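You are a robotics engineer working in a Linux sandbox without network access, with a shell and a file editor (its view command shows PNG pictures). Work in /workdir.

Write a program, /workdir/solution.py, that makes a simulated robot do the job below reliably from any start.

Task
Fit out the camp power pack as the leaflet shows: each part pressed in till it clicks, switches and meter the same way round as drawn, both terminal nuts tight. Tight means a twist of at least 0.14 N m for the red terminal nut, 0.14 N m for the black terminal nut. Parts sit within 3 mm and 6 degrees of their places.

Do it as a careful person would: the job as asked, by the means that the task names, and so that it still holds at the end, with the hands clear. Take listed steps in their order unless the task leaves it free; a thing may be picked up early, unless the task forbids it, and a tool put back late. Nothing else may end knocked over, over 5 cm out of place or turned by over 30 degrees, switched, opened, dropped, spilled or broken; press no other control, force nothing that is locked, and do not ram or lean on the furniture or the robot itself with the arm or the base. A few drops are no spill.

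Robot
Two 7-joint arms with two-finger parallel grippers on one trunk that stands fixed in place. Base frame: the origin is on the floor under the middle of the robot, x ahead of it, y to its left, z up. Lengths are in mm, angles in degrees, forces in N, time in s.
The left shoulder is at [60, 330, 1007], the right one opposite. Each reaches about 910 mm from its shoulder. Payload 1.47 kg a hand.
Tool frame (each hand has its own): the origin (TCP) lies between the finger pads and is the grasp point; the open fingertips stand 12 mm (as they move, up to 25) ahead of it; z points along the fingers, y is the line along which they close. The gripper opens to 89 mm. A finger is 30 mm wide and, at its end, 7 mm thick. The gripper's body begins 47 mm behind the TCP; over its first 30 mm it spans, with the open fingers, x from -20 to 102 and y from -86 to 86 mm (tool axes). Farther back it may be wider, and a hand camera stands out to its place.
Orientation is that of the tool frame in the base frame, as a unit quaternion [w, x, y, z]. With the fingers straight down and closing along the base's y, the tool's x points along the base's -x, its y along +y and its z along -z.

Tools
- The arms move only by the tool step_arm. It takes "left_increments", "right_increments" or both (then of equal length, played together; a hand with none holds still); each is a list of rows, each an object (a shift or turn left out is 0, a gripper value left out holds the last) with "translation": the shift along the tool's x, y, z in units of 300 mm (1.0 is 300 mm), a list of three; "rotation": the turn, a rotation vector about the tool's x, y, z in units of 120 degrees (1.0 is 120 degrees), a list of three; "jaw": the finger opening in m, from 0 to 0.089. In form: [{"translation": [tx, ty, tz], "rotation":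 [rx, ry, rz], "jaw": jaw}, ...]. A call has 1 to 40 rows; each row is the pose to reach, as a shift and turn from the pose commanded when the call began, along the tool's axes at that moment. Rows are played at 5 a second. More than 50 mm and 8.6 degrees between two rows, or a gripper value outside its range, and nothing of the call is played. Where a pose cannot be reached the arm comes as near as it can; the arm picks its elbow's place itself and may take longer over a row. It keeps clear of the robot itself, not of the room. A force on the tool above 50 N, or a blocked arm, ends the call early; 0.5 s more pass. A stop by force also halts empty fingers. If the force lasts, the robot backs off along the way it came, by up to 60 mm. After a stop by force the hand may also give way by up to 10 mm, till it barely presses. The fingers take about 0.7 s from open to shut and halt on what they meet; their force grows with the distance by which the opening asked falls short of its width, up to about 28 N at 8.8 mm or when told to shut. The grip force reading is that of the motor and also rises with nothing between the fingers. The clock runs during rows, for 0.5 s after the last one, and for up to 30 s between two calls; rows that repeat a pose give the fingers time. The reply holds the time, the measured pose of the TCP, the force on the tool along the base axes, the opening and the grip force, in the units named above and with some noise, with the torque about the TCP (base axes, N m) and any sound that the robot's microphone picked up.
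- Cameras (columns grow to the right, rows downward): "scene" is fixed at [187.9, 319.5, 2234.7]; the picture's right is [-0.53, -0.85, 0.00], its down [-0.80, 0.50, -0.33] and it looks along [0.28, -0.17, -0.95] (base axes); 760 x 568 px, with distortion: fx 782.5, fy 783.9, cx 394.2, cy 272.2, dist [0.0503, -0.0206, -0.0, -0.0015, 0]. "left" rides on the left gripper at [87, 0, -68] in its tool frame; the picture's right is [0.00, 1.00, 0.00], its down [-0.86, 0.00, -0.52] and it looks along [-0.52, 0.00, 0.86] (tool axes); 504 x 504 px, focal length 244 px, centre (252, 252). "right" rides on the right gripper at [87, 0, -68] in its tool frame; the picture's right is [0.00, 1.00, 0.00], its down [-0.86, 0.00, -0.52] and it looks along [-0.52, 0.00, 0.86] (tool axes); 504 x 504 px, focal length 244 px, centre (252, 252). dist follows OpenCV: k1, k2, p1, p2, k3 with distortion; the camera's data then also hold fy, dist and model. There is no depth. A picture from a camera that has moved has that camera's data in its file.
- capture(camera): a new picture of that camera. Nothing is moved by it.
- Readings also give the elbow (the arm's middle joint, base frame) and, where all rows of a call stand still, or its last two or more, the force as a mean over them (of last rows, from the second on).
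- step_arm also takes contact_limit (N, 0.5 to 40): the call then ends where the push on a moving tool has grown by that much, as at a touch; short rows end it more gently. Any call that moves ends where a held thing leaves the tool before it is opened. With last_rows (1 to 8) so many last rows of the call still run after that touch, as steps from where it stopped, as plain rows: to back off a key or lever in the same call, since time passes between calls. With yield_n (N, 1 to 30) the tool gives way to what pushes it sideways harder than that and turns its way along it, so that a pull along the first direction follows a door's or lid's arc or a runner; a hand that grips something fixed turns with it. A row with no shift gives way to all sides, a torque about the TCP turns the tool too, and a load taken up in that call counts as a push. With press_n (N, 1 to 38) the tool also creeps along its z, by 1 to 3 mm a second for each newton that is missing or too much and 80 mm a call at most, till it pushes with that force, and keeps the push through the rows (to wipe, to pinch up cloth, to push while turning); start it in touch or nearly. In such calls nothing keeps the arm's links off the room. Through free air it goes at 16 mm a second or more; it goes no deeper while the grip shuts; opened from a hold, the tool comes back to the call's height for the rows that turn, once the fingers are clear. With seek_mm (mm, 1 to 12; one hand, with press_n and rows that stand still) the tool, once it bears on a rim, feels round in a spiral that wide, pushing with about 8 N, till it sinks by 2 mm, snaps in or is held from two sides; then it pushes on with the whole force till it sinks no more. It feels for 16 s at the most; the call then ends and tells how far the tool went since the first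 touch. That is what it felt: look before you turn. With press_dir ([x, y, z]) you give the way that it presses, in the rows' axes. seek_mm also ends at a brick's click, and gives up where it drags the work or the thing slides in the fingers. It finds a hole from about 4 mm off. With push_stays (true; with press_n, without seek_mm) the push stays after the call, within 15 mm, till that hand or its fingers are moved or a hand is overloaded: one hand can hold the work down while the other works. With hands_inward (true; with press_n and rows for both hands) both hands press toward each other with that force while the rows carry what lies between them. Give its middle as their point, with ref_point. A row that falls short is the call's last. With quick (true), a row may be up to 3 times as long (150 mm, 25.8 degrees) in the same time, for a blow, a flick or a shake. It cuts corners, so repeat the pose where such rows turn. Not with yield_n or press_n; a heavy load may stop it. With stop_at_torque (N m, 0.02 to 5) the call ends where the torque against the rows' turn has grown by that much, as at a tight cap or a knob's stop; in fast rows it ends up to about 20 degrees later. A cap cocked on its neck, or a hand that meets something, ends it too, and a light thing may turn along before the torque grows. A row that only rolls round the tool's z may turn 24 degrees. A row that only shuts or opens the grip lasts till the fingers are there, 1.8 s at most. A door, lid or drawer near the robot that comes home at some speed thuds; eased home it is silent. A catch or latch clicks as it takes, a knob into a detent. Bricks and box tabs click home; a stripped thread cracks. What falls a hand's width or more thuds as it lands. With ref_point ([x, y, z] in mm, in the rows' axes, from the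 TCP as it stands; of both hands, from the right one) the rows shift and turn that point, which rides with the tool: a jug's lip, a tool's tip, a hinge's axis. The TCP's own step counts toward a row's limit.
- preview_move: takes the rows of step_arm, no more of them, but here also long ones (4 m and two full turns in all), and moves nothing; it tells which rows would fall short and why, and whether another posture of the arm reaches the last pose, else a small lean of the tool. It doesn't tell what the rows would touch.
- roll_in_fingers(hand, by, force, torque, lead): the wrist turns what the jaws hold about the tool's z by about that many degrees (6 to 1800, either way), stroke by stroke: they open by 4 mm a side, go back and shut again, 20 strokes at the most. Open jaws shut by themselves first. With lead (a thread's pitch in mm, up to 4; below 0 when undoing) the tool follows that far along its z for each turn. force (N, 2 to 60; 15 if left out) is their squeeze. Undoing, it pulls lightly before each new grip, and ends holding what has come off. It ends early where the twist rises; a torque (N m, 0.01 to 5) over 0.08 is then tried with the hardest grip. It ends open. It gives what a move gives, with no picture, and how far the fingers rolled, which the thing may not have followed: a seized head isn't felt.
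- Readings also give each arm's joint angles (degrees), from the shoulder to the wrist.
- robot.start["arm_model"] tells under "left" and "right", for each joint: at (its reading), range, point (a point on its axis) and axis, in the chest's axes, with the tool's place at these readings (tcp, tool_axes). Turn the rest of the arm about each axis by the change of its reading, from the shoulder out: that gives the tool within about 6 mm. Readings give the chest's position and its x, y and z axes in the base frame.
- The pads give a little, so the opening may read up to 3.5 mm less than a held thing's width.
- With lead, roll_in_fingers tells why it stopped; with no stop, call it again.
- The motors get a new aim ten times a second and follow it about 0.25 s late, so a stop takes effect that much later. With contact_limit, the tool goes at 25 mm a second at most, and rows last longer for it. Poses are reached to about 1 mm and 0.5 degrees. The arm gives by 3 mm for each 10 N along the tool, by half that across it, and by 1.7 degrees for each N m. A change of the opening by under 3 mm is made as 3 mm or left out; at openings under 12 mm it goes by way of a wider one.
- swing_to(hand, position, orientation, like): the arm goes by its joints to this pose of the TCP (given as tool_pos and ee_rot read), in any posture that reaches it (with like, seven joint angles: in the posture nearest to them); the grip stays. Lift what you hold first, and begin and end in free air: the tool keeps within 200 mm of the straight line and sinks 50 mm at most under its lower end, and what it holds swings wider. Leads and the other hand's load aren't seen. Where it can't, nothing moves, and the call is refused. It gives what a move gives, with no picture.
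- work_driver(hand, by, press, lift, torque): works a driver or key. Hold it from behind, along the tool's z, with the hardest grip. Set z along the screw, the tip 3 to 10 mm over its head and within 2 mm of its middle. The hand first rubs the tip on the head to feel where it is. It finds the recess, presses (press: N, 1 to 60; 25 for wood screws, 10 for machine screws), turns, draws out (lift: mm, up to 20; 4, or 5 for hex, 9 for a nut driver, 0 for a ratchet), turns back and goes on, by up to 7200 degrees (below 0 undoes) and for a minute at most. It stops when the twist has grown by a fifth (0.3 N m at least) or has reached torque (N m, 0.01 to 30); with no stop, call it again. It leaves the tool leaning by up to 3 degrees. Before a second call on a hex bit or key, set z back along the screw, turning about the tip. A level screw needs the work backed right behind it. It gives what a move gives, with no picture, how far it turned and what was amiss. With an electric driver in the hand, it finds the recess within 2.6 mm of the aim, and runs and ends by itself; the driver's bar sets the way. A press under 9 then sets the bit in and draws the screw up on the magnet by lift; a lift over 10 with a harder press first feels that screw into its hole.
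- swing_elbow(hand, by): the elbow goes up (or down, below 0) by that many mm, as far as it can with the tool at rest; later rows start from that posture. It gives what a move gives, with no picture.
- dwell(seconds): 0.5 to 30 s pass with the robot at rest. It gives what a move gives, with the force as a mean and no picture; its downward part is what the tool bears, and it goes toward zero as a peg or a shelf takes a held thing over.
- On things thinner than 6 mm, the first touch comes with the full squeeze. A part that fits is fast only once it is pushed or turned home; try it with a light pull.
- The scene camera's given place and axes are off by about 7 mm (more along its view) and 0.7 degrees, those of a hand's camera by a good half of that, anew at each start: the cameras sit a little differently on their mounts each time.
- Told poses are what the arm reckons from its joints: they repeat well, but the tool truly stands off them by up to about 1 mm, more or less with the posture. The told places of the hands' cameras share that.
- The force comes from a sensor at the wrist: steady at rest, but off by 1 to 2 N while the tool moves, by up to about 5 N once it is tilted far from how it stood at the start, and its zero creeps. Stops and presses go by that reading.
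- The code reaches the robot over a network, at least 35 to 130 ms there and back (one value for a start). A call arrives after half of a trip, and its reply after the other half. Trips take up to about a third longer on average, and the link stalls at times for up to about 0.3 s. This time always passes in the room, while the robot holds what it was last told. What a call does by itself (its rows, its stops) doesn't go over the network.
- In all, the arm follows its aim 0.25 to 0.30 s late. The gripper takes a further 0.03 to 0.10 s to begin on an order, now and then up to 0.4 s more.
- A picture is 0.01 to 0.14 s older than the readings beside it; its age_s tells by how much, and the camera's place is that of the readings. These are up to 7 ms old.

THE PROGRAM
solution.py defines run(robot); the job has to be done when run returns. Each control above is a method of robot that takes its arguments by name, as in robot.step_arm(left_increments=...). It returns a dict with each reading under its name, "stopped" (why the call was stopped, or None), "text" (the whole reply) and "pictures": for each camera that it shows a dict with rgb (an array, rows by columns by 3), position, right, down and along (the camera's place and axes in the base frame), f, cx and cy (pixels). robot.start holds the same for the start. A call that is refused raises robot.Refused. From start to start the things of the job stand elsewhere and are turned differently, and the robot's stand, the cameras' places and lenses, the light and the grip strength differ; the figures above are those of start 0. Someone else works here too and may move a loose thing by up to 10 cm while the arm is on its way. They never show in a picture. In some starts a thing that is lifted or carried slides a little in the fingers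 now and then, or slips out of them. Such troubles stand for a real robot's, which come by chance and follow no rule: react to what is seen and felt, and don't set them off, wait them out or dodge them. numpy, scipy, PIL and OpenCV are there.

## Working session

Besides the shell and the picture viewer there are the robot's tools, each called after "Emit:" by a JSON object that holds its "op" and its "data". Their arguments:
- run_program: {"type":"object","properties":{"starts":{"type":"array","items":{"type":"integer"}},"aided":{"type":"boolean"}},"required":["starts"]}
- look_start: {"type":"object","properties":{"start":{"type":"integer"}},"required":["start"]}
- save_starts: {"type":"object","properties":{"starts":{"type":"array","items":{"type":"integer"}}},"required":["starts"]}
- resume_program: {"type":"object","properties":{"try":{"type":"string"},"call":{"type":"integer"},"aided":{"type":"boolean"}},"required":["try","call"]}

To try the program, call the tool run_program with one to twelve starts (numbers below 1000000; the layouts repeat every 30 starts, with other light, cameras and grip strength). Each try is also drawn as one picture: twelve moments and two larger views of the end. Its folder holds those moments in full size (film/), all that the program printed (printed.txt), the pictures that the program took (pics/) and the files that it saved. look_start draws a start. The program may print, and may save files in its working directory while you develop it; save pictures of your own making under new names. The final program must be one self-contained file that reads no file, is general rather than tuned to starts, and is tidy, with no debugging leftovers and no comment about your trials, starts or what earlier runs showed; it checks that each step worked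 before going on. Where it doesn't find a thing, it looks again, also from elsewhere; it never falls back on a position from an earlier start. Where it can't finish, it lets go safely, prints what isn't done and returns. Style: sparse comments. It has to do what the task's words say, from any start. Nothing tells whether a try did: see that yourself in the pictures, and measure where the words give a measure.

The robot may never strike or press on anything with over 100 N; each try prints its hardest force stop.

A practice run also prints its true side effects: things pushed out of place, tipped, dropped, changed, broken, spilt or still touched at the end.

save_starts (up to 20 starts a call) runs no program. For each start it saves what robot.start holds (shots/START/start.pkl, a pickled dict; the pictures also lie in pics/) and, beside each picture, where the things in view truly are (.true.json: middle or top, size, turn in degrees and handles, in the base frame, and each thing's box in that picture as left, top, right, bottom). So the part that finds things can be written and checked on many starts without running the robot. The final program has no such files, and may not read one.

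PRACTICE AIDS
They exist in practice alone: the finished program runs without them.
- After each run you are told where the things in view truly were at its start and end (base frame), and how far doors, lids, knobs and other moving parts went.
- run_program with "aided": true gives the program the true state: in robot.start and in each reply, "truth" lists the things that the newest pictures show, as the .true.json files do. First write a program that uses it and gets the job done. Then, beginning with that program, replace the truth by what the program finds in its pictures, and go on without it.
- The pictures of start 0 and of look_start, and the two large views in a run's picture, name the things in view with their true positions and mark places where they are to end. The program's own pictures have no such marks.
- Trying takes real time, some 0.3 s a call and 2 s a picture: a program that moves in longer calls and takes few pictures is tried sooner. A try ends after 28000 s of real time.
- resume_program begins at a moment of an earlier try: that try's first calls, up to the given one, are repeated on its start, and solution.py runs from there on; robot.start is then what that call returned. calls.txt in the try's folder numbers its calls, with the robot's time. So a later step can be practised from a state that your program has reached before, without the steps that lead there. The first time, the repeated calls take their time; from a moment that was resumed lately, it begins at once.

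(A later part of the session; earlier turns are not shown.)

```bash
cd /workdir; cat src/j_watch.py src/k_hands.py
```

```text
# ---------------------------------------------------------------- keeping watch

TABLE_SPOTS = ((70, 150, 350), (60, -190, 300), (280, -130, 300), (300, 110, 300), (510, 90, 300), (520, -130, 300))
SIDES = np.array([0, 25, -25, 50, -50, 90, -90, 180])


class Watcher(Planner):
    """Keeps what is known of the scene up to date."""

    def survey(self):
        world = self.world
        views = [self.view(hand, self.robot.start) for hand in HANDS]
        for _ in range(3):
            self.spot_pack(views)
            close, wide = [], []
            for hand in HANDS[::-1]:
                self.park(other(hand))
                close += self.look_round_pack(hand)
                wide += self.look_over_table(hand)
            world.pack = calibrate(close, world.pack, (10, 7, 5, 3, 2, 1.5))
            if support([Outline(v, PACK, world.pack) for v in close]) > 0.4:
                break
            views = close
        else:
            raise Trouble("the pack does not look as expected")
        for view in wide:
            view.update()
        learn_grey(close + wide, world.pack)
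        world.table, world.leaflet, _ = find_table(close + wide, world.pack)
        self.take_stock(close + wide)

    def spot_pack(self, views):
        """Finds the pack in these pictures, or else in new ones from above."""
        for y in (120, -120, 260, -260, None):
            pack, score = find_pack(views) if views else (None, 0.0)
            if score > 0.55:
                self.world.pack = calibrate(views, pack, (6, 4, 3))
                return
            if y is not None:
                hand = HANDS[y < 0]
                self.park(other(hand))
                views = [v for v in [self.look(hand, np.array([540, y, TABLE]), 440, SIDES)] if v]
        raise Trouble("the pack is not to be seen")

    def look_round_pack(self, hand):
        pack, side = self.world.pack, -np.sign(self.arms[hand].shoulder[1])
        out = heading(pack[:3, 3] - self.arms[hand].shoulder)
        views = [self.look(hand, apply(pack, (side * x, y, 0)), distance, sides, tilts) for x, y, distance, sides, tilts in (
            (40, 60, 400, (heading(pack[:3, 1]), out), (31, 40)),
            (40, 0, 230, (out + 90, out + 60, out + 40), (31, 20, 10)),
            (40, 30, 250, (out + 150, out + 180), (0, -10, -20)),
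            (60, -20, 170, (out - 90, out - 60, out - 40), (31, 20, 10)))]
        return [v for v in views if v]

    def look_over_table(self, hand, turn=0):
        pack, side = self.world.pack, -np.sign(self.arms[hand].shoulder[1])
        views = [self.look(hand, apply(pack, (side * x, y, -PACK_HEIGHT)), distance,
                           heading(pack[:3, 1]) + turn + SIDES, (31, 42, 18, 5)) for x, y, distance in TABLE_SPOTS]
        return [v for v in views if v]

    def take_stock(self, views):
        world = self.world
        world.things = [t for t in world.things if t.fitted]
        world.things += discover([Sight(v, world) for v in views], apply(world.pack, (0, 100, 0)), 660, by_kind(self.missing()))

    def missing(self):
        """What the kit has and is not accounted for."""
        out = list(STOCK)
        for thing in self.world.things + [hold.thing for hold in self.held.values() if hold]:
            if (thing.kind, thing.colour) in out:
                out.remove((thing.kind, thing.colour))
        return out

    def review(self, views, centre, radius=130.0, target=None):
        """Brings the things round a spot up to date; returns those that the views bear out."""
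        world, seen = self.world, []
        sights = [Sight(view, world) for view in views]
        for sight, thing in itertools.product(sights, world.loose()):
            sight.take(thing)
        for sight, hand in itertools.product(sights, HANDS):
            if self.held[hand]:
                sight.hidden |= sight.view.mask([apply(self.tool(hand) @ self.held[hand].pose, self.held[hand].thing.kind.shape.points)], 4)
        for thing in sorted(world.loose(), key=lambda t: t is target):
            if np.linalg.norm((thing.middle - centre)[:2]) < radius + thing.kind.radius / 2:
                seen += [thing] if self.confirm(sights, thing, thing is target) else []
        wanted = {**by_kind([(t.kind, t.colour) for t in world.loose()]), **by_kind(self.missing())}
        for thing in discover(sights, centre, radius, wanted):
            twins = [t for t in world.loose() if (t.kind, t.colour) == (thing.kind, thing.colour) and t not in seen
                     and np.linalg.norm(t.middle - thing.middle) < 125]
            if (thing.kind, thing.colour) not in self.missing():
                if not twins or thing.fit < 0.45:
                    continue
                world.things.remove(twins[0])
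            world.things.append(thing)
            seen.append(thing)
        return seen

    def confirm(self, sights, thing, closely):
        """Corrects a thing's pose, or forgets the thing if its place is bare; True if it was seen."""
        chosen = best_sights(sights, thing.middle, thing.kind.radius, thing)
        gain, area, unseen = explained(chosen, thing, thing)
        if area <= (0.6 if closely else 1.5) * unseen:
            return False
        best = Thing(thing.kind, thing.colour, thing.pose)
        value = worth(chosen, best, thing)
        if not value or best.fit < (0.7 if closely else 0.45):
            rival, more = identify(sights, thing.middle, {thing.kind: [thing.colour]}, thing)
            if more > 1.15 * value:
                best, value = rival, more
        if value:
            thing.pose, thing.fit = best.pose, best.fit
        elif gain < -0.1 * area:
            self.forget(thing)
        for sight in sights:
            del sight.taken[thing]
            if thing in self.world.things:
                sight.take(thing)
        return value > 0

    def forget(self, thing):
        self.world.things.remove(thing)
        self.hints.append(thing.middle)

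    def look_at(self, spot, distance, radius, target=None):
        """Looks down on a spot from two sides and reviews what lies there."""
        hand = min(HANDS, key=lambda h: np.linalg.norm(spot - self.arms[h].shoulder) + 1000 * bool(self.held[h]))
        self.park(other(hand))
        spot = np.array([*spot[:2], TABLE])
        out = heading(spot - self.arms[hand].shoulder)
        views = [self.look(hand, spot, distance, out + turn + SIDES, tilts) for turn, tilts in ((0, (31, 42, 18)), (75, (10, 25)))]
        return self.review([v for v in views if v], spot, radius, target) if any(views) else []

    def candidates(self, kind, colour):
        """The loose parts of a kind and colour; if none is known, they are looked for."""
        for sweeps in (0, 0, 0, 1, 2, None):
            found = [t for t in self.world.loose() if t.kind is kind and t.colour == colour]
            if found:
                return found
            if sweeps == 0 and self.hints:
                self.look_at(self.hints.pop(), 300, 240)
            elif sweeps:
                views = []
                for hand in HANDS:
                    self.park(other(hand))
                    views += self.look_over_table(hand, 70 * (sweeps - 1))
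                self.take_stock(views)
        raise Lost(f"the {colour} {kind.name} is not to be seen")

    def sight_pack(self, view):
        """The pack's pose as a close view shows it."""
        world = self.world
        covering = [body for t in world.things if t.fitted for body in t.bodies()]
        covering += [apply(self.tool(h) @ hold.pose, hold.thing.kind.shape.points) for h, hold in self.held.items() if hold]
        hidden = view.hidden | view.mask(covering, 3)

        def outlines(T):
            return [Outline(view, PACK, T, hidden=hidden)]

        pack = refine(outlines, PACK, world.pack, (1, 1, 0.7, 0.02, 0.02, 0.2), (5, 3, 2, 1.5))
        return pack, support(outlines(pack))

    def locate(self, hand, view, ground="table", sigma=(0.8, 0.2, 0.4, 0.2, 0.5, 0.3)):
        """Corrects where a part sits in the fingers; returns how well the view bears that out."""
        hold, tool = self.held[hand], self.tool(hand)
        thing, shape = hold.thing, hold.thing.kind.shape
        screens = np.concatenate([self.blocks(h)[:13] for h in HANDS] + [moved(PACK.blocks[:1], self.world.pack)])

        def outlines(T):
            return [Outline(view, shape, T, thing.colour, ground=ground, screens=screens)]

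        def fitted(start, sigma, reaches):
            T = refine(outlines, shape, start, sigma, reaches, tool[:3, :3])
            return support(outlines(T)), T

        sigma = np.add(sigma, (0, 0, 0, 0, 0, 3.0 * (thing.kind in (USB, METER))))
        score, best = fitted(tool @ hold.pose, sigma, (5, 3.5, 2, 1.5))
        hold.pose = inv(tool) @ best
        return score


# ---------------------------------------------------------------- taking, passing and laying down

class Handler(Watcher):
    """Takes things from the table, passes them between the hands and lays them down."""

    def __init__(self, robot):
        super().__init__(robot)
        self.zero = {h: self.force(h) for h in HANDS}

    def load(self, hand):
        return self.force(hand) - self.zero[hand]

    def bear(self, hand, force):
        """Moves the arm's aim so that the tool pushes straight down with a force."""
        step = self.arms[hand].give(self.joints(hand)) @ (self.load(hand) * (0.7, 0.7, 1) - force * EZ)
        tool = self.tool(hand)
        goal = pose(rotvec(np.radians(step[3:])) @ tool[:3, :3], tool[:3, 3] + step[:3])
        self.check(hand, self.play(hand, [blend(tool, goal, 0.5), goal], hold=1))

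    def unload(self, hand, limit=3.5):
        for _ in range(3):
            if np.linalg.norm(self.load(hand)) > limit:
                self.bear(hand, 0.0)

    def feel(self, hand, goal, limit=4.0):
        """Moves gently toward a pose; True if the tool touched something on the way."""
        reply = self.line(hand, goal, 25, contact_limit=limit)
        self.check(hand, reply)
        return bool(reply["stopped"])

    def lower(self, hand, depth):
        return self.feel(hand, shift(z=-depth) @ self.tool(hand))

    def rise(self, hand, height):
        self.go(hand, shift(z=height) @ self.tool(hand), 100)

    def open_to(self, hand, opening):
        change = abs(self.opening(hand) - opening)
        if 1.2 < change < 3.5:
            self.jaws(hand, opening + 8)
        if change > 1.2:
            self.jaws(hand, opening)

    def grip(self, hand, thing, grasp):
        """Comes in along the fingers and shuts them; returns where the thing then sits in them."""
        goal, self.zero[hand] = thing.pose @ grasp.pose, self.force(hand)
        stand_off = goal @ shift(z=-STAND_OFF)
        self.go(hand, goal @ shift(z=-45), 100)
        if self.feel(hand, goal, 5.0) and gap(self.tool(hand), goal)[0] > 2.5:
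            self.line(hand, stand_off, 100)
            raise Trouble(f"the fingers met something on their way to the {thing}")
        miss = (inv(self.tool(hand)) @ goal)[:3, 3] * (1, 0, 1)
        opening = self.opening(hand)
        self.jaws(hand, grasp.width - 12 if grasp.snug else 0)
        if not (grasp.width - 3.5 if grasp.snug else 5) < self.opening(hand) < grasp.width + 3.5:
            self.jaws(hand, opening)
            self.line(hand, stand_off, 100)
            raise Trouble(f"the fingers did not close on the {thing} as expected")
        return shift(*miss) @ inv(grasp.pose)

    def let_go(self, hand, play):
        """Opens the fingers; returns the thing, with the pose that it is left in."""
        hold, self.held[hand] = self.held[hand], None
        hold.thing.pose = self.tool(hand) @ hold.pose
        self.jaws(hand, hold.width + play)
        return hold.thing

    def close_in(self, kind, colour):
        """Brings a hand before the thing that is to be taken next, until a picture bears out the plan."""
        stay, looked = None, False
        for _ in range(8):
            things = self.candidates(kind, colour)
            plan = self.plan(things, stay)
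            if isinstance(plan, Slide) or not np.isfinite(plan.cost):
                if looked and plan.thing:
                    return plan
                if looked:
                    raise Trouble(f"there is no way to take the {colour} {kind.name}")
                thing = plan.thing or things[0]
                self.look_at(thing.middle, 190, 160, thing)
                stay, looked = None, True
                continue
            hand, thing, before = plan.hand, plan.thing, plan.pose
            self.park(other(hand))
            self.open_to(hand, plan.opening)
            self.travel(hand, before @ shift(z=-STAND_OFF), plan.q)
            seen = self.review([self.picture(hand)], thing.middle, target=thing)
            if thing not in seen:
                if thing in self.world.things and thing not in self.look_at(thing.middle, 190, 130, thing):
                    self.forget(thing)
                elif thing in self.world.things and np.all(np.array(gap(plan.pose, before)) < (3, 5)):
                    self.travel(hand, plan.pose @ shift(z=-STAND_OFF), plan.q)
                    return plan
                stay = None
                continue
            change = np.array(gap(plan.pose, before))
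            if stay and np.all(change < (1, 2)) or np.all(change < (8, 10)) and np.isfinite(
                    self.rate(hand, [plan.pose], plan.opening, margin=-0.5)[1][0]):
                return plan
            stay = hand
        raise Trouble(f"the {colour} {kind.name} is not where it seemed to be")

    def fetch(self, kind, colour):
        """Lifts a part, moving it or others about first where that is needed; returns the hand."""
        for _ in range(9):
            plan = self.close_in(kind, colour)
            if isinstance(plan, Slide):
                self.slide(plan)
                continue
            self.take(plan)
            if plan.target is None:
                return plan.hand
            self.lay_down(plan.hand, plan.target)
        raise Trouble(f"the {colour} {kind.name} cannot be brought within reach")

    def slide(self, plan):
        hand, thing, start = plan.hand, plan.thing, plan.start
        if plan.means == "stick":
            self.stick_hand = hand
            try:
                self.fetch(COVER, "clear")
            finally:
                self.stick_hand = None
        else:
            self.jaws(hand, 0)
        self.park(other(hand))
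        self.travel(hand, shift(z=35) @ start)
        self.zero[hand] = self.force(hand)
        landed = self.lower(hand, 43) and self.tool(hand)[2, 3] < start[2, 3] + 5
        if landed:
            self.play(hand, [shift(z=-2.0 if plan.means == "drag" else 2.2) @ self.tool(hand)], hold=1)
            before = self.tool(hand)[:3, 3]
            self.feel(hand, shift(*plan.move) @ self.tool(hand), 10.0)
            gone = (self.tool(hand)[:3, 3] - before) @ unit(plan.move) - 9 * (plan.means != "drag")
            thing.pose = shift(*(max(gone, 0) * unit(plan.move))) @ thing.pose
            if plan.means != "drag":
                self.line(hand, shift(*(-6 * unit(plan.move))) @ self.tool(hand))
        self.check(hand, self.line(hand, shift(z=50) @ self.tool(hand), 100))
        if self.held[hand]:
            self.set_aside(hand)
        if thing not in self.look_at(thing.middle, 220, 160, thing) and thing in self.world.things:
            self.forget(thing)

    def take(self, plan):
        hand, thing = plan.hand, plan.thing
        in_hand = self.grip(hand, thing, plan.grasp)
        self.world.things.remove(thing)
        self.held[hand] = Hold(thing, in_hand, plan.grasp.width if plan.grasp.snug else self.opening(hand),
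                               thing.kind.rests[thing.rest])
        self.rise(hand, 45)

    def lay_down(self, hand, target):
        """Sets what a hand holds on the table at a pose, and looks how it lies."""
        hold = self.held[hand]
        self.travel(hand, shift(z=50) @ target @ inv(hold.pose))
        view = self.picture(hand)
        self.review([view], target[:3, 3])
        self.locate(hand, view)
        if clearance(moved(hold.thing.kind.shape.blocks, target[None]), self.world.obstacles(floor=TABLE - 100))[0] < 6:
            raise Trouble("the spot on the table is taken")
        self.zero[hand] = self.force(hand)
        self.lower(hand, 56)
        thing = self.let_go(hand, PLAY[0])
        thing.pose = pose(target[:3, :3], (*thing.pose[:2, 3], target[2, 3]))
        self.world.things.append(thing)
        self.go(hand, self.tool(hand) @ shift(z=-STAND_OFF), 100)
        self.review([self.picture(hand)], thing.middle, target=thing)

    def set_aside(self, hand):
        """Lays down what a hand holds, wherever there is room."""
        hold = self.held[hand]
        hold.thing.pose = self.tool(hand) @ hold.pose
        spots, cost = self.free_spots(hold.thing)
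        poses, cost = self.berths(hold.thing, hold.rest, spots, cost + self.far_from(hand, spots) + self.far_from(other(hand), spots) / 3)
        for lift in (0, 5, 15) if len(poses) else ():
            total = cost + self.rate(hand, shift(z=lift) @ poses @ inv(hold.pose), hold.width + PLAY[0])[1]
            if np.isfinite(total.min()):
                return self.lay_down(hand, poses[np.argmin(total)])
        raise Trouble(f"there is no room for the {hold.thing}")

    def hand_over(self, giver):
        """Passes a part that is held by its foot to the other hand, which takes it by its head."""
        taker, hold = other(giver), self.held[giver]
        thing, last = hold.thing, None
        for _ in range(4):
            cost, grasp, X, q = self.passing(giver, thing.kind, inv(hold.pose), hold.width, last is not None)
            if not np.isfinite(cost):
                raise Trouble(f"there is no way to hand over the {thing}")
            stand_off = X @ grasp.pose @ shift(z=-STAND_OFF)
            if last is not None and np.all(np.array(gap(stand_off, last)) < (6, 7)):
                break
            if q is not None:
                self.park(taker)
                self.travel(giver, X @ inv(hold.pose), q[giver])
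            self.open_to(taker, grasp.width + 12)
            self.travel(taker, stand_off, q and q[taker])
            self.locate(giver, self.picture(giver))
            view = self.picture(taker)
            self.check(giver, self.now)
            self.locate(giver, view, sigma=(1.3, 1.3, 1.3, 0.5, 0.5, 0.5))
            if thing.kind is SWITCH:
                self.read_switch(giver, view)
            last = stand_off
        else:
            raise Trouble(f"the {thing} does not stay put in the fingers")
        thing.pose = self.tool(giver) @ hold.pose
        self.held[taker] = Hold(thing, self.grip(taker, thing, grasp), grasp.width, pose())
        self.let_go(giver, 8)
        self.go(giver, self.tool(giver) @ shift(z=-STAND_OFF), 100)
        self.check(taker, self.now)

    def read_switch(self, hand, view):
        """Tells from a switch's face which way round it is, and its colour."""
        hold = self.held[hand]
        T = self.tool(hand) @ hold.pose
        patch = np.array([(x, y, 29.5) for x in np.linspace(-3, 3, 5) for y in np.linspace(-3, 3, 9)])
        ends = [view.read(view.project(apply(T, patch + (0, y, 0)))[None])[0] for y in (7.5, -7.5, 0)]
        white = [np.sort(rgb.min(1) / rgb.max(1))[-12:].mean() for rgb in ends[:2]]
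        if abs(white[0] - white[1]) < 0.12:
            raise Trouble("the switch's mark is not to be seen")
        if white[1] > white[0]:
            hold.pose = hold.pose @ pose(rot(EZ, 180))
            hold.rest = hold.rest @ pose(rot(EZ, 180))
        like = likeness(ends[2][None])
        colour = max(by_kind(STOCK)[SWITCH], key=lambda name: like[name].mean())
        if colour != hold.thing.colour and like[colour].mean() > 0.3:
            hold.thing.colour = colour
            raise Trouble(f"this is the {colour} switch")
```

```bash
cd /workdir; cat src/l_fit.py src/m_job.py src/b_models.py dev/x_trace.py dev/log.py
```

```text
# ---------------------------------------------------------------- fitting

PITCH = 1.25
TIGHT = 0.25


class Fitter(Handler):
    """Presses parts in and screws nuts on."""

    def hover(self, hand):
        """Brings the held part just over its place; returns its pose when fitted, and the nut's stroke."""
        hold, world = self.held[hand], self.world
        kind = hold.thing.kind
        for _ in range(3):
            for short in (0, 3, 7):
                q, cost, strokes = (a[0] for a in self.seating(hand, kind, [inv(hold.pose)], [hold.width], short))
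                if np.isfinite(cost.min()):
                    break
            else:
                raise Trouble(f"the {hold.thing} cannot be fitted the way it is held")
            seats = self.site @ shift(z=-kind.sink) @ symmetries(kind)
            above = shift(z=kind.sink + mouth(kind) + 14) @ seats @ inv(hold.pose)
            way = np.argmin(cost + self.detour(hand, world.pack @ above) / 3)
            self.travel(hand, world.pack @ above[way], q[way])
            view = self.picture(hand)
            self.check(hand, self.now)
            pack, fit = self.sight_pack(view)
            if fit < 0.3 or gap(pack, world.pack)[0] > 4:
                self.find_pack_again(hand)
                continue
            before = hold.pose
            self.locate(hand, view, "face")
            if np.all(np.array(gap(before, hold.pose)) < (3, 4)):
                self.go(hand, pack @ shift(z=kind.sink + mouth(kind) + 5) @ seats[way] @ inv(hold.pose), 40)
                self.zero[hand] = self.force(hand)
                return pack @ seats[way], strokes[way]
        raise Trouble(f"the {hold.thing} could not be lined up with its place")

    def find_pack_again(self, hand):
        raise Trouble("the pack is not where it was")

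    def height(self, hand, seat):
        """How far the held part stands over its seat."""
        return (self.tool(hand) @ self.held[hand].pose - seat)[2, 3]

    def press(self, hand, forces, depth):
        """Pushes down ever harder, till it clicks or the tool has sunk by `depth`; returns the force borne."""
        floor, borne = self.tool(hand)[2, 3] - depth, 0.0
        if self.load(hand)[2] < 3.5:
            self.lower(hand, depth)
        for force in forces:
            if self.clicked or self.tool(hand)[2, 3] < floor + 0.5:
                break
            self.bear(hand, force)
            borne = self.load(hand)[2]
            if not self.clicked and borne < 0.4 * force:
                self.unload(hand)
                self.lower(hand, max(1.0, self.tool(hand)[2, 3] - floor))
        return borne

    def seek(self, hand):
        """Feels round for the hole; True if the tool sank."""
        self.unload(hand)
        before, down = self.tool(hand), -self.tool(hand)[2, :3]
        self.check(hand, self.play(hand, [before] * 5, press_n=9, seek_mm=5, press_dir=down.tolist()))
        self.unload(hand)
        return (before - self.tool(hand))[2, 3] > 1.8

    def fit(self, hand):
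        """Fits the held part and makes sure of it."""
        self.park(other(hand))
        thing = self.held[hand].thing
        seat, stroke = self.hover(hand)
        self.clicked = False
        if thing.kind is NUT:
            self.screw_on(hand, seat, stroke)
        else:
            self.press_in(hand, seat)
        home = self.height(hand, seat) < 4 and self.clicked
        self.unload(hand)
        self.let_go(hand, 9)
        thing.pose, thing.fitted = seat, True
        self.world.things.append(thing)
        self.rise(hand, 50)
        fit, proud = self.inspect(self.picture(hand), thing)
        if thing.kind is not NUT and not home:
            self.push_home(hand, thing)

    def press_in(self, hand, seat):
        kind = self.held[hand].thing.kind
        for _ in range(3):
            self.press(hand, (6, 8), self.height(hand, seat) + 2.5)
            if self.clicked or self.height(hand, seat) < 8.5:
                break
            self.seek(hand)
        else:
            raise Trouble(f"the {kind.name} does not go into its place")
        for again in (True, False):
            if not self.clicked:
                self.press(hand, (12, 15, 19, 22, 25, 28, 28), self.height(hand, seat) + 2.5)
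            if self.clicked or not (again and self.height(hand, seat) > 3 and self.seek(hand)):
                break

    def inspect(self, view, thing):
        """How well a view shows a part in its place, and how far it stands proud."""
        shape = thing.kind.shape
        screens = np.concatenate([view.robot, moved(PACK.blocks[:1], self.world.pack)]
                                 + [t.blocks() for t in self.world.things if t.fitted and t is not thing and t.kind is not COVER])

        def outlines(T):
            return [Outline(view, shape, T, thing.colour, ground="face", screens=screens)]

        poses = [refine(outlines, shape, shift(z=z) @ thing.pose, (0.3, 0.3, 2, 0.5, 0.5, 2), (3, 2, 1.5)) for z in (0, 3, 6)]
        return max((support(outlines(T)), (T - thing.pose)[2, 3]) for T in poses)

    def push_home(self, hand, thing):
        """Presses on a part that stands in its place with the shut fingertips."""
        R = self.tool(hand)[:3, :3]
        top = apply(thing.pose, (0, 0, thing.kind.shape.hi[2]))
        self.jaws(hand, 0)
        self.go(hand, pose(R, top - lowest(hand_blocks(0.0)[:2], R) + 14 * EZ), 60)
        self.zero[hand] = self.force(hand)
        borne = self.press(hand, (12, 20, 26, 31, 35, 39, 42, 44, 44), 26)
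        self.unload(hand)
        self.rise(hand, 40)
        self.jaws(hand, 45)
        fit, proud = self.inspect(self.picture(hand), thing)
        if not self.clicked and not (borne > 40 and fit > 0.3 and proud < 2):
            raise Trouble(f"the {thing} did not click in")

    def twist(self, hand, axis):
        """The torque on the tool about an upright axis."""
        lever = (self.tool(hand)[:3, 3] - axis) / 1000
        return self.now[hand + "_wrist_torque"][2] + np.cross(lever, self.load(hand))[2]

    def screw_on(self, hand, seat, stroke):
        hold = self.held[hand]
        self.press(hand, (4, 5, 5), self.height(hand, seat) - 3)
        if self.height(hand, seat) > 9.5:
            self.seek(hand)
            self.press(hand, (4, 4), 6)
        if not 3.5 < self.height(hand, seat) < 9.5:
            raise Trouble("the nut does not go onto its stud")
        start, above = self.tool(hand), self.height(hand, seat)
        axis = (start @ hold.pose)[:3, 3]

        def about(degrees):
            return shift(*axis) @ pose(rot(EZ, degrees)) @ shift(*-axis)

        def arc(T, first, last, step=8):
            return [about(a) @ T for a in np.linspace(first, last, int(np.ceil(abs(last - first) / step)) + 1)[1:]]

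        total, stopped, free = 0.0, False, 0.0
        while total < 3600:
            self.bear(hand, 3.0)
            if stopped:
                for _ in range(int(min(stroke, 60) // 3)):
                    self.check(hand, self.play(hand, arc(self.tool(hand), 0, -3), hold=2))
                    if self.twist(hand, axis) - free > TIGHT:
                        return
                stopped = self.twist(hand, axis) - free > 0.1
                if self.twist(hand, axis) - free > 0.17:
                    return
            else:
                reply = self.play(hand, arc(self.tool(hand), 0, -stroke), stop_at_torque=0.12)
                self.check(hand, reply)
                stopped = bool(reply["stopped"])
            turned = (heading(start[:3, 1]) - heading(self.tool(hand)[:3, 1]) + 20) % 360 - 20
            total += max(turned, 20)
            self.unload(hand, 5.0)
            self.jaws(hand, hold.width + 9)
            back = arc(shift(z=-min(above, total / 360 * PITCH)) @ start, -max(turned, 1), 0, 15)
            self.play(hand, back, hold=1, quick=True)
            self.zero[hand] = self.force(hand)
            free = self.twist(hand, axis)
            self.jaws(hand, hold.width - 12)
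        raise Trouble("the nut does not get tight")


# ---------------------------------------------------------------- the job

class Job(Fitter):
    """Works through the leaflet's steps."""

    def step(self, kind, colour, x, y):
        """Fits one part, taking up the work again after mishaps."""
        self.aim_at(x, y)
        for attempt in range(8):
            try:
                return self.bring(kind, colour)
            except Trouble as trouble:
                print(f"{colour} {kind.name}: {trouble}")
                self.known = {}
                self.recover()
                if isinstance(trouble, Lost):
                    break
        raise Trouble(f"the {colour} {kind.name} could not be fitted")

    def bring(self, kind, colour):
        if kind is COVER:
            self.free_key()
        hand = self.fetch(kind, colour)
        if self.held[hand].rest[2, 2] < 0.9:
            self.hand_over(hand)
            hand = other(hand)
        self.fit(hand)

    def free_key(self):
        """Moves the key out now if that takes the cover, which will not be at hand later."""
        for _ in range(3):
            key = self.candidates(KEY, "red")[0]
            plan = None if self.any_picks(key) else self.slide_plan(key)
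            if not (isinstance(plan, Slide) and plan.means == "stick"):
                return
            self.slide(plan)

    def recover(self):
        """Frees the hands and lays down what they hold."""
        for hand in sorted(HANDS, key=lambda h: bool(self.held[h])):
            for _ in range(3):
                try:
                    self.unload(hand, 8.0)
                    if self.held[hand]:
                        self.set_aside(hand)
                    self.park(hand)
                    break
                except Trouble as trouble:
                    print(f"{hand} hand: {trouble}")


def run(robot):
    job, done = Job(robot), 0
    try:
        job.survey()
        for step in STEPS:
            job.step(*step)
            done += 1
    except Trouble as trouble:
        print(f"Stopped: {trouble}.")
    job.recover()
    if done < len(STEPS):
        print("Not fitted: " + ", ".join(f"{colour} {kind.name}" for kind, colour, _, _ in STEPS[done:]))
    else:
        print("All parts are fitted.")


# ---------------------------------------------------------------- the kit

TABLE, PACK_HEIGHT = 740.0, 85.0

# Colours as multiples of the table's; "paint" stands for the colour of the single part.
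COLOURS = {name: np.array(rgb) for name, rgb in dict(
    table=(1, 1, 1), face=(0.85, 0.85, 0.9), black=(0.33, 0.33, 0.35), white=(1.4, 1.4, 1.4),
    grey=(1.1, 1.1, 1.1), red=(1.25, 0.42, 0.38), green=(0.38, 0.87, 0.47), blue=(0.52, 0.73, 1.1),
    yellow=(1.4, 1.25, 0.4), orange=(1.4, 0.85, 0.4), wood=(1.15, 0.97, 0.7), hole=(0.42, 0.28, 0.24),
    glass=(0.55, 0.52, 0.52), brass=(1.3, 1.1, 0.35), clear=(0.95, 1.0, 1.05), case=(0.8, 0.38, 0.22), paper=(1.3, 1.28, 1.28)).items()}


class Kind:
    """A kind of thing, its z axis as when fitted.

    `downs`: rough directions that may point down at rest. `turns`: how many ways round look
    alike (0: any). `foot` and `head`: the solid to grip at either end, and the height that
    the pads must stay under or over. `sink`: depth of its lower end under the pack's face.
    """

    def __init__(self, name, solids, downs, turns, foot=None, head=None, sink=0.0):
        self.name, self.shape, self.turns = name, Shape(solids), turns
        self.foot, self.head, self.sink = foot, head, sink
        facets = ConvexHull(self.shape.points).equations
        self.rests = []
        for down in downs:
            facet = facets[np.argmax(facets[:, :3] @ unit(down))]
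            R = Rotation.align_vectors([-EZ], [facet[:3]])[0].as_matrix()
            middle = R @ self.shape.middle
            self.rests.append(pose(R, (-middle[0], -middle[1], -facet[3])))
        self.usual = sum(abs(rest[2, 0]) > 0.9 for rest in self.rests[:2]) if abs(self.rests[0][2, 0]) > 0.9 else 1
        self.radius = float(np.linalg.norm(self.shape.points - self.shape.middle, axis=1).max())
        self.ways = [(k, yaw) for k, rest in enumerate(self.rests)
                     for yaw in np.arange(0, 360 / (turns or 360) if abs(rest[2, 2]) > 0.99 else 360,
                                          15 if self.radius < 50 else 5)]


def outlet(name, turns, marks):
    solids = [disc(28, (0, 17), "paint", chamfer=(1.2, 0)), disc(36, (17, 29), "paint", chamfer=(0, 1))]
    return Kind(name, solids + marks, [-EZ, (1, 0, -0.25), EZ], turns, (0, 15.0), (1, 19.0), 16.5)


NUT = Kind("nut", [disc(28, (0, 18), "paint"), disc(10.5, 18, "hole")],
           [-EZ, EX], 0, (0, 15.0), (0, 4.0), -5.0)
LIGHTER = outlet("lighter outlet", 0, [disc(23.2, 29, "white"), disc(20.7, 29.05, "black")])
USB = outlet("USB outlet", 2, [box(11.6, 4, 29, "black", (0, y)) for y in (-5, 5)])
METER = outlet("volt meter", 1, [box(24, 11, 29, "glass", (0, 4.8))])
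SWITCH = Kind("switch", [box(18, 26, (0, 17), "black", chamfer=(1.2, 0)), box(24, 32, (17, 26), "black"),
                         box(17, 24, (26, 29.5), "paint"), box(10, 3.5, 29.5, "white", (0, 7.5))],
              [(1, 0, -0.19), (-1, 0, -0.19), -EZ, (0, 1, -0.19), (0, -1, -0.19), EZ],
              1, (0, 15.0), (1, 18.7), 16.0)
RELAY = Kind("relay", [box(22, 22, (0, 12), "black", chamfer=(1.2, 0)), box(28, 28, (12, 37), "paint")],
             [EX, -EZ, EZ], 4, (1, 22.0), (1, 26.0), 11.6)
FUSE = Kind("fuse", [box(9, 29, (12, 34), "paint", chamfer=(1.3, 0))]
            + [box(0.9, 8, (0, 12), "white", (0, y)) for y in (-8, 8)],
            [EX, EY, EZ], 2, (0, 21.5), (0, 25.0), 18.0)
COVER = Kind("cover", [box(190, 42, (0, 24), "paint")], [-EZ], 2, (0, 6.0), (0, 10.0))
KEY = Kind("key", [disc(14, (0, 17), "paint", chamfer=(1.2, 0)), disc(24, (17, 21), "paint"),
                   box(33.5, 7.6, (21, 41), "paint", chamfer=(0.8, 0.8))],
           [(0, 1, 0.4), EX, EZ, -EZ], 2, (0, 15.0), (2, 25.0), 17.0)
RACK = Kind("rack", [box(240, 56, (0, 22), "paint")]
            + [box(11, 31, 22, "hole", (x, 0)) for x in range(-100, 101, 40)], [-EZ], 2)
BLOCK = Kind("block", [box(50, 50, (0, 24), "paint"), disc(16, 24, "hole")], [-EZ], 4)

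# The leaflet's steps in order: kind, colour, and place on the pack's face.
STEPS = ([(NUT, "red", 75, 68), (NUT, "black", 135, 68), (LIGHTER, "black", -130, 68),
          (LIGHTER, "black", -80, 68), (USB, "blue", -30, 68), (METER, "white", 20, 68)]
         + [(SWITCH, c, -130 + 45 * k, 6) for k, c in enumerate(("blue", "yellow", "green", "red"))]
         + [(RELAY, "grey", 60, 6), (RELAY, "grey", 115, 6)]
         + [(FUSE, c, -130 + 31 * k, -62)
            for k, c in enumerate(("yellow", "yellow", "green", "orange", "red", "blue"))]
         + [(COVER, "clear", -52.5, -62), (KEY, "red", 115, -62)])


def pack_shape():
    """The empty pack; its origin is the middle of its face, x runs along the rows."""
    solids = [box(320, 200, (-PACK_HEIGHT, 0), "face")]
    solids += [disc(6, 0, "white", (x, y)) for x in (-154.4, 154.4) for y in (-94.2, 94.2)]
    solids += [box(195, 3, (0, 5), "black", (-52.5, -62 + y)) for y in (-23.6, 23.6)]
    solids += [box(3, 44.2, (0, 5), "black", (-52.5 + x, -62)) for x in (-96, 96)]
    for kind, colour, x, y in STEPS:
        if kind is NUT:
            solids += [disc(28, (0, 5), colour, (x, y)), disc(8, (5, 17), "brass", (x, y), (0, 1))]
        elif kind is SWITCH:
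            solids += [box(18.7, 26.7, 0, "hole", (x, y)), box(22, 5, 0, colour, (x, y - 21))]
        elif kind is RELAY:
            solids += [box(22.7, 22.7, 0, "black", (x, y))]
        elif kind is FUSE:
            solids += [box(9.65, 29.6, 0, "hole", (x, y)), box(6, 7, 0, colour, (x - 11, y - 32.7))]
        elif kind is not COVER:
            solids += [disc(14.7 if kind is KEY else 28.7, 0, "hole", (x, y))]
    return Shape(solids, 2.5)


PACK = pack_shape()

# The leaflet on its stand; the origin is the middle of its lower edge.
LEAFLET = Shape([box(420, 297, (-3, 0), "paper", (0, 148.5))], 6.0)
LEAFLET_SLOPE = 60.0
import traceback


def _wrap(cls, name, before=None, after=None):
    inner = getattr(cls, name)

    def outer(self, *a, **k):
        if before:
            note(before(self, *a, **k))
        t0 = time.process_time()
        try:
            out = inner(self, *a, **k)
        except Trouble as e:
            note(f"TROUBLE in {name}: {e}")
            raise
        if after:
            note(after(self, out, *a, **k), f"({time.process_time() - t0:.1f}s)")
        return out
    setattr(cls, name, outer)


def _d(A, B):
    D = inv(A) @ B
    return f"{D[:3, 3].round(1)} {turn_of(D[:3, :3]).round(1)}"


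STATES = {}


def _state(m):
    w = m.world
    th = lambda t: (t.kind.name, t.colour, t.pose.copy(), t.fitted)
    return dict(pack=w.pack, leaflet=w.leaflet, table=w.table, things=[th(t) for t in w.things], site=m.site,
                held={h: (th(x.thing), x.pose.copy(), x.width, x.rest) for h, x in m.held.items() if x},
                cameras={h: (c.offset.copy(), c.grey) for h, c in m.cameras.items()})


def _step(m, kind, colour, x, y):
    STATES[f"call{CALLS[0]}"] = _state(m)
    return f"STEP {[s[2:] for s in STEPS].index((x, y))} {colour} {kind.name} call {CALLS[0]} t={m.now['time_s']:.0f}"


def _pic(m, out, hand):
    STATES[len(LOG) - 1] = _state(m)
    return ""


_picture = Body.picture


def _picture2(self, hand):
    out = _picture(self, hand)
    _pic(self, out, hand)
    return out


Body.picture = _picture2
_wrap(Job, "step", _step)
_wrap(Planner, "plan", None, lambda m, p, *a: f"PLAN {p.cost:.1f} {p.thing} {p.hand} " + (f"SLIDE {p.means} {p.thing.middle.round()} by {p.move.round()}" if isinstance(p, Slide) else f"at {p.thing.middle.round()} lean {angle(p.pose[:3, 2], -EZ):.0f} w{p.grasp.width:.0f} o{p.opening:.0f} snug={p.grasp.snug} to {None if p.target is None else p.target[:3, 3].round()}" if p.thing else ""))
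_confirm = Watcher.confirm


def _confirm2(self, sights, thing, closely):
    before = thing.pose
    out = _confirm(self, sights, thing, closely)
    if closely or thing not in self.world.things or gap(before, thing.pose)[0] > 2.5:
        note(f"CONFIRM{'*' * closely} {thing} {out} {'' if thing in self.world.things else 'GONE'} fit {thing.fit:.2f} moved {(thing.pose - before)[:2, 3].round(1)} {gap(before, thing.pose)[1]:.1f}")
    return out


Watcher.confirm = _confirm2
_discover = discover


def discover(*a):
    out = _discover(*a)
    if out:
        note("DISCOVER", len(out), [f"{t} {t.middle[:2].round()} {t.fit:.2f}" for t in out] if len(out) < 6 else "")
    return out


_locate = Watcher.locate


def _locate2(self, hand, *a, **k):
    before = self.held[hand].pose
    out = _locate(self, hand, *a, **k)
    D = self.held[hand].pose @ inv(before)
    middle = self.held[hand].thing.kind.shape.middle
    note(f"LOCATE {out:.2f} {(apply(self.held[hand].pose, middle) - apply(before, middle)).round(1)} {turn_of(D[:3, :3]).round(1)}")
    return out


Watcher.locate = _locate2
_wrap(Watcher, "take_stock", None, lambda m, o, *a: f"STOCK missing {[(k.name, c) for k, c in m.missing()]}")
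_wrap(Watcher, "sight_pack", None, lambda m, o, *a: f"PACK {o[1]:.2f} {_d(m.world.pack, o[0])}")
_wrap(Fitter, "inspect", None, lambda m, o, *a: f"INSPECT fit {o[0]:.2f} proud {o[1]:.1f} clicked {m.clicked}")
_wrap(Fitter, "press", None, lambda m, o, hand, *a: f"PRESSED {m.clicked} {o:.0f}N " + (f"h={m.height(hand, m.world.pack @ m.site @ shift(z=-m.held[hand].thing.kind.sink)):.1f}" if m.held[hand] else ""))


def _seated(m, out, hand, seat):
    hold = m.held[hand]
    D = inv(m.tool(hand)) @ seat
    STATES[f"true{len(LOG) - 1}"] = (D, m.clicked)
    return f"SEATED {m.clicked} err {(D - hold.pose)[:3, 3].round(1)} {turn_of(D[:3, :3] @ hold.pose[:3, :3].T).round(1)} F={m.load(hand)[2]:.0f}"


_wrap(Fitter, "press_in", None, _seated)
_wrap(Fitter, "seek", None, lambda m, o, *a: f"SEEK {o}")
_wrap(Fitter, "twist", None, lambda m, o, *a: f"     twist {o:.2f}")
for _cls, _n in ((Handler, "hand_over"), (Handler, "lay_down"), (Handler, "set_aside"), (Fitter, "fit"), (Fitter, "push_home"), (Job, "recover"), (Watcher, "look_at"), (Handler, "take"), (Handler, "slide"), (Handler, "close_in")):
    _wrap(_cls, _n, lambda *a, _n=_n, **k: _n.upper())
_run = run


def run(robot):
    STATES["model"] = {k: robot.start[k] for k in ("arm_model", "chest position")}
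    try:
        _run(robot)
    except Exception:
        note(traceback.format_exc())
        print(traceback.format_exc()[-600:])
    finally:
        pickle.dump(STATES, open("states.pkl", "wb"))
        save_log()
import pickle, time
LOG = []
T0 = time.time()
_call = Body.call
TRACE = open("trace.txt", "w", buffering=1)
CALLS = [0]
np.set_printoptions(suppress=True, precision=2, linewidth=200)


def note(*a):
    print(*a, file=TRACE)


def _logged(self, name, **arguments):
    try:
        reply = _call(self, name, **arguments)
    except self.robot.Refused as e:
        note("REFUSED", name, e)
        raise
    CALLS[0] += 1
    if name == "capture":
        picture = dict(reply["pictures"][arguments["camera"]])
        picture["rgb"] = cv2.imencode(".png", picture["rgb"])[1].tobytes()
        LOG.append((arguments["camera"], picture, {k: v for k, v in self.now.items() if k not in ("pictures", "text")}))
        note(f"   {CALLS[0]} picture #{len(LOG) - 1} {arguments['camera']}")
    elif name != "dwell":
        hand = arguments.get("hand") or ("left" if "left_increments" in arguments else "right")
        extra = {k: v for k, v in arguments.items() if not k.endswith("increments") and k not in ("hand", "camera", "position", "orientation", "like", "press_dir")}
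        text = [l for l in reply.get("text", "").splitlines() if not l.startswith(("left", "right", "time_s", "chest", "truth", "stop"))]
        rest = {k: v for k, v in reply.items() if not k.startswith(("left_", "right_", "time_s", "chest", "truth", "text", "pictures", "stopped"))}
        note(f"   {CALLS[0]} [{self.now['time_s']:.0f}|{time.time() - T0:.0f}] {'' if name == 'step_arm' else name[:5]} {hand[0]} {extra or ''} p={self.now[hand + '_tool_pos']} f={self.now[hand + '_ft_force']} "
             f"o={self.now[hand + '_opening']}/{self.now[hand + '_gripper_force']} q={np.round(self.joints(hand)).astype(int).tolist()} {'TOUCH' if 'as much as was asked' in (reply['stopped'] or '') else reply['stopped'] or ''} {' | '.join(text)[:500]}")
    return reply


Body.call = _logged


def save_log():
    pickle.dump(LOG, open("log.pkl", "wb"))
    print("real time", round(time.time() - T0))
```

```bash
cd /workdir; export OMP_NUM_THREADS=1 OPENBLAS_NUM_THREADS=1; python dev/build.py all log.py x_trace.py; cat dev/off.py dev/build.py dev/ev.sh dev/seg.sh; cd dev; time python t_why.py 13:6
```

```text
2556 lines
from build import *; from geo import start, truth; import time, pickle, sys, glob
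from sheet import sheet, up
exec(source())
np.set_printoptions(suppress=True,precision=2,linewidth=170)
def load_views(run,body=None):
    n=int(run.split('start')[1]); s=start(n%30)
    class R: start=s
    b=body or Mover(R); vs=[]
    for hand,pic,now in pickle.load(open(f'/workdir/runs/{run}/log.pkl','rb')):
        pic=dict(pic); pic['rgb']=cv2.imdecode(np.frombuffer(pic['rgb'],np.uint8),1); b.now.update(now)
        v=View(pic,b.cameras[hand],b.tool(hand),np.concatenate([b.blocks(hand)[:11],b.blocks(other(hand))])); v.hand=hand; v.now=now; vs.append(v)
    return b,vs
def overlay(v,items,k=2,crop=None):
    im=up(v.rgb,k).copy()
    for shape,T,paint in items:
        for p in Outline(v,shape,T,paint).uv: cv2.circle(im,tuple(np.round(((p+.5)*k-.5)*16).astype(int)),10,(0,255,255),-1,cv2.LINE_AA,4)
    if crop is not None:
        c=np.clip(v.project(crop[0]).round().astype(int),crop[1],504-crop[1]); h=crop[1]
        im=im[(c[1]-h)*k:(c[1]+h)*k,(c[0]-h)*k:(c[0]+h)*k]
    return im
def lying(kind, xy, yaw, rest=0):
    T = kind.rests[rest]
    h = heading(T[:3, 2]) if abs(T[2, 2]) < 0.9 else 0
    return pose(rot(EZ, yaw - h), (*xy, TABLE)) @ T
def true_things(n):
    out=[]
    for t in truth(n%30):
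        w=t['name'].split()
        kind,col={'fuse':(FUSE,w[0]),'module':(SWITCH,w[0]),'relay':(RELAY,'grey'),'meter':(METER,'white'),'outlet':(USB,'blue') if w[0]=='usb' else (LIGHTER,'black')}[w[-1]]
        out.append(Thing(kind,col,lying(kind,t['centre'][:2],t['yaw']+(180 if t['tilt']>45 else 0))))
    return out
def surveyed(run):
    import os
    b,vs=load_views(run); n=int(run.split('start')[1]); f=f'/tmp/cal_{run}.pkl'
    half=len(vs)//2
    if not os.path.exists(f):
        pack=pickle.load(open('/workdir/dev/packs.pkl','rb'))[n%30]; cal=vs[0:4]+vs[half:half+4]
        pack=calibrate([vs[0],vs[half]],pack,(6,4,3)); pack=calibrate(cal,pack,(10,7,5,3,2,1.5))
        pickle.dump((pack,{h:b.cameras[h].offset for h in HANDS}),open(f,'wb'))
    pack,off=pickle.load(open(f,'rb')); b.world.pack=pack
    for h in HANDS:
        b.cameras[h].offset=off[h]; px=[]
        for v in vs:
            if v.hand==h:
                v.nudge=np.zeros(3); v.update()
                g=np.stack(np.meshgrid(np.arange(-560,560,10.),np.arange(-180,200,10.),-85.),-1).reshape(-1,3)
                uv=v.project(apply(pack,g)); uv=uv[v.inside(uv,4)].round().astype(int); hid=v.hidden|v.mask([apply(pack,PACK.points)],4)
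                uv=uv[~hid[uv[:,1],uv[:,0]]]; px.append(v.rgb[uv[:,1],uv[:,0]])
        b.cameras[h].grey=np.median(np.vstack(px),0)
    for v in vs: v.update()
    return b,vs
def prepared(run):
    b,vs=surveyed(run); w=b.world; learn_grey(vs,w.pack); w.table,w.leaflet,_=find_table(vs,w.pack); return b,vs
def compare(things,n):
    errs=[]; bad=[]
    for t in true_things(n):
        c=[x for x in things if np.linalg.norm(x.middle[:2]-t.middle[:2])<15]
        if len(c)!=1 or c[0].kind is not t.kind or c[0].colour!=t.colour or abs(c[0].pose[2,2]-t.pose[2,2])>.2: bad.append((str(t),[str(x) for x in c],t.middle.round())); continue
        x=c[0]; d=x.middle[:2]-t.middle[:2]
        if t.kind.turns and t.pose[2,2]>.9: a=wrap((heading(x.pose[:3,0])-heading(t.pose[:3,0]))*t.kind.turns)/t.kind.turns
        elif t.kind.turns: a=wrap(heading(x.pose[:3,2])-heading(t.pose[:3,2]))
        else: a=0
        errs.append((np.linalg.norm(d),abs(a),str(t)))
    return errs,bad
KINDS={k.name:k for k,_ in STOCK}
def load_world(n,w=None):
    d=pickle.load(open(f'/workdir/dev/worlds/{n%30}.pkl','rb')); things=[]
    for k,c,T,f in d['things']:
        t=Thing(KINDS[k],c,T); t.fit=f; things.append(t)
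    if w is not None: w.pack,w.leaflet,w.table,w.things=d['pack'],d['leaflet'],d['table'],things
    return things
def crops(sights,t,count=3,size=200,text=None):
    out=[]
    for s in best_sights(sights,t.middle,30,count=count):
        v=s.view; h=int(np.clip(1.9*t.kind.radius*v.f/np.linalg.norm(t.middle-v.eye),16,200)); k=size/(2*h)
        c=np.clip(v.project(t.middle).round().astype(int),h,504-h); im=np.clip(s.image*170,0,255).astype(np.uint8); im[s.hidden]=im[s.hidden]*(.7,.7,1)
        im=cv2.resize(im[c[1]-h:c[1]+h,c[0]-h:c[0]+h],(size,size),interpolation=cv2.INTER_CUBIC)
        for p in Outline(v,t.kind.shape,t.pose,t.colour).uv: cv2.circle(im,tuple(np.round(((p-c+h+.5)*k-.5)*16).astype(int)),9,(0,255,255),-1,cv2.LINE_AA,4)
        cv2.putText(im,text or f'{t} {t.fit:.2f}',(2,14),0,.45,(255,255,0),1); out.append(im)
    return out+[np.zeros((size,size,3),np.uint8)]*(count-len(out))
def restore(m,s):
    w=m.world; w.pack,w.leaflet,w.table=s['pack'],s['leaflet'],s['table']; m.site=s['site']
    def th(e):
        t=Thing(KINDS[e[0]],e[1],e[2]); t.fitted=e[3]; return t
    w.things=[th(e) for e in s['things']]
    m.held={h:(Hold(th(s['held'][h][0]),*s['held'][h][1:]) if h in s['held'] else None) for h in HANDS}
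    for h in HANDS: m.cameras[h].offset,m.cameras[h].grey=s['cameras'][h]
_cache={}
def moment(run,k,count=1):
    """job in the state at picture k; views k-count+1..k"""
    if run not in _cache: _cache.clear(); _cache[run]=[pickle.load(open(f'/workdir/runs/{run}/{f}.pkl','rb')) for f in ('log','states')]
    L,S=_cache[run]; n=int(run.split('start')[1])
    class R: start=start(n%30)
    try: R.start={**R.start,**S['model']}
    except KeyError: pass
    m=Job(R); restore(m,S[k]); vs=[]
    for hand,pic,now in L[k-count+1:k+1]:
        pic=dict(pic); pic['rgb']=cv2.imdecode(np.frombuffer(pic['rgb'],np.uint8),1); m.now.update(now)
        v=m.view(hand,dict(pictures={hand:pic})); v.hand=hand; vs.append(v)
    return m,vs
def crop_at(v,P,h,size=250,lines=(),text=''):
    k=size/(2*h); c=np.clip(v.project(P).round().astype(int),h,504-h); im=np.clip(v.image*165,0,255).astype(np.uint8)
    im=cv2.resize(im[c[1]-h:c[1]+h,c[0]-h:c[0]+h],(size,size),interpolation=cv2.INTER_CUBIC)
    for o in lines:
        o.search(2.0)
        for p,w,off in zip(o.uv,o.weight,o.offset): cv2.circle(im,tuple(np.round(((p-c+h+.5)*k-.5)*16).astype(int)),12,(0,255,255) if w>.3 and abs(off)<1 else (255,0,255),-1,cv2.LINE_AA,4)
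    im=np.ascontiguousarray(im[::-1,::-1]); cv2.putText(im,text,(2,14),0,.45,(255,255,0),1); return im
def held_crop(m,v,hand,ground='table',text='',size=250):
    hold=m.held[hand]; T=m.tool(hand)@hold.pose; shape=hold.thing.kind.shape
    screens=np.concatenate([m.blocks(h)[:13] for h in HANDS]+[moved(PACK.blocks[:1],m.world.pack)])
    o=Outline(v,shape,T,hold.thing.colour,ground=ground,screens=screens); mid=apply(T,shape.middle)
    return crop_at(v,mid,int(min(250,1.5*hold.thing.kind.radius*v.f/np.linalg.norm(mid-v.eye))),size,[o],text+f' {o.support():.2f}')
import sys,glob
def source(extra=(),mods=None):
    files=sorted(glob.glob('/workdir/src/*.py'))
    if mods: files=[f for f in files if f.split('/')[-1][0] in mods]
    return ''.join(open(f).read() for f in files)+''.join('\n\n'+open('/workdir/dev/'+e).read() for e in extra)
if __name__=='__main__':
    mods=sys.argv[1] if sys.argv[1]!='all' else None
    s=source(sys.argv[2:],mods); compile(s,'solution.py','exec'); open('/workdir/solution.py','w').write(s); print(len(s.splitlines()),'lines')
#!/bin/bash
# events only
grep -vE "^   [0-9]+ |^     twist|^(TAKE|FIT|CLOSE_IN|HAND_OVER)$|^$" /workdir/runs/$1/trace.txt | sed -E 's/ \([0-9.]+s\)$//; s/ +/ /g; s/\[ /[/g; s/ \]/]/g'
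#!/bin/bash
# seg.sh RUN STEP [from-pattern] [maxlines]
awk -v s="^STEP $2 " '$0~s{f=1;next} /^STEP/{f=0} f' /workdir/runs/$1/trace.txt | awk -v p="${3:-.}" '$0~p{f=1} f' | sed -E "s/ q=\[[^]]*\]//; s/\{'contact_limit': ([0-9.]+)\}/c\1/; s/, 'press_dir'[^]]*\]//; s/\|[0-9]+\]/]/; s/ +/ /g; s/,//g; s/\([0-9.]+s\)//; s/^ //" | head -${4:-60} | cut -c1-${5:-130}
13:6 blue switch [860.  63. 751.] pack [705.  50.] yaw 153 [('left', 843), ('right', 891)]
   left 7850 ik 45 best -21.1 z [ 0.52 -0.28 -0.81] x [ 0.82 -0.11  0.56] [-5, 1, 0, 7, -6, 2, -1, 10, -2, 12, -14, -13, -12, -18, 60, 52, 51] q4 49.0 [0.61] links [34.37]
   right no ik
real	0m4.182s
user	0m3.935s
sys	0m0.101s
```

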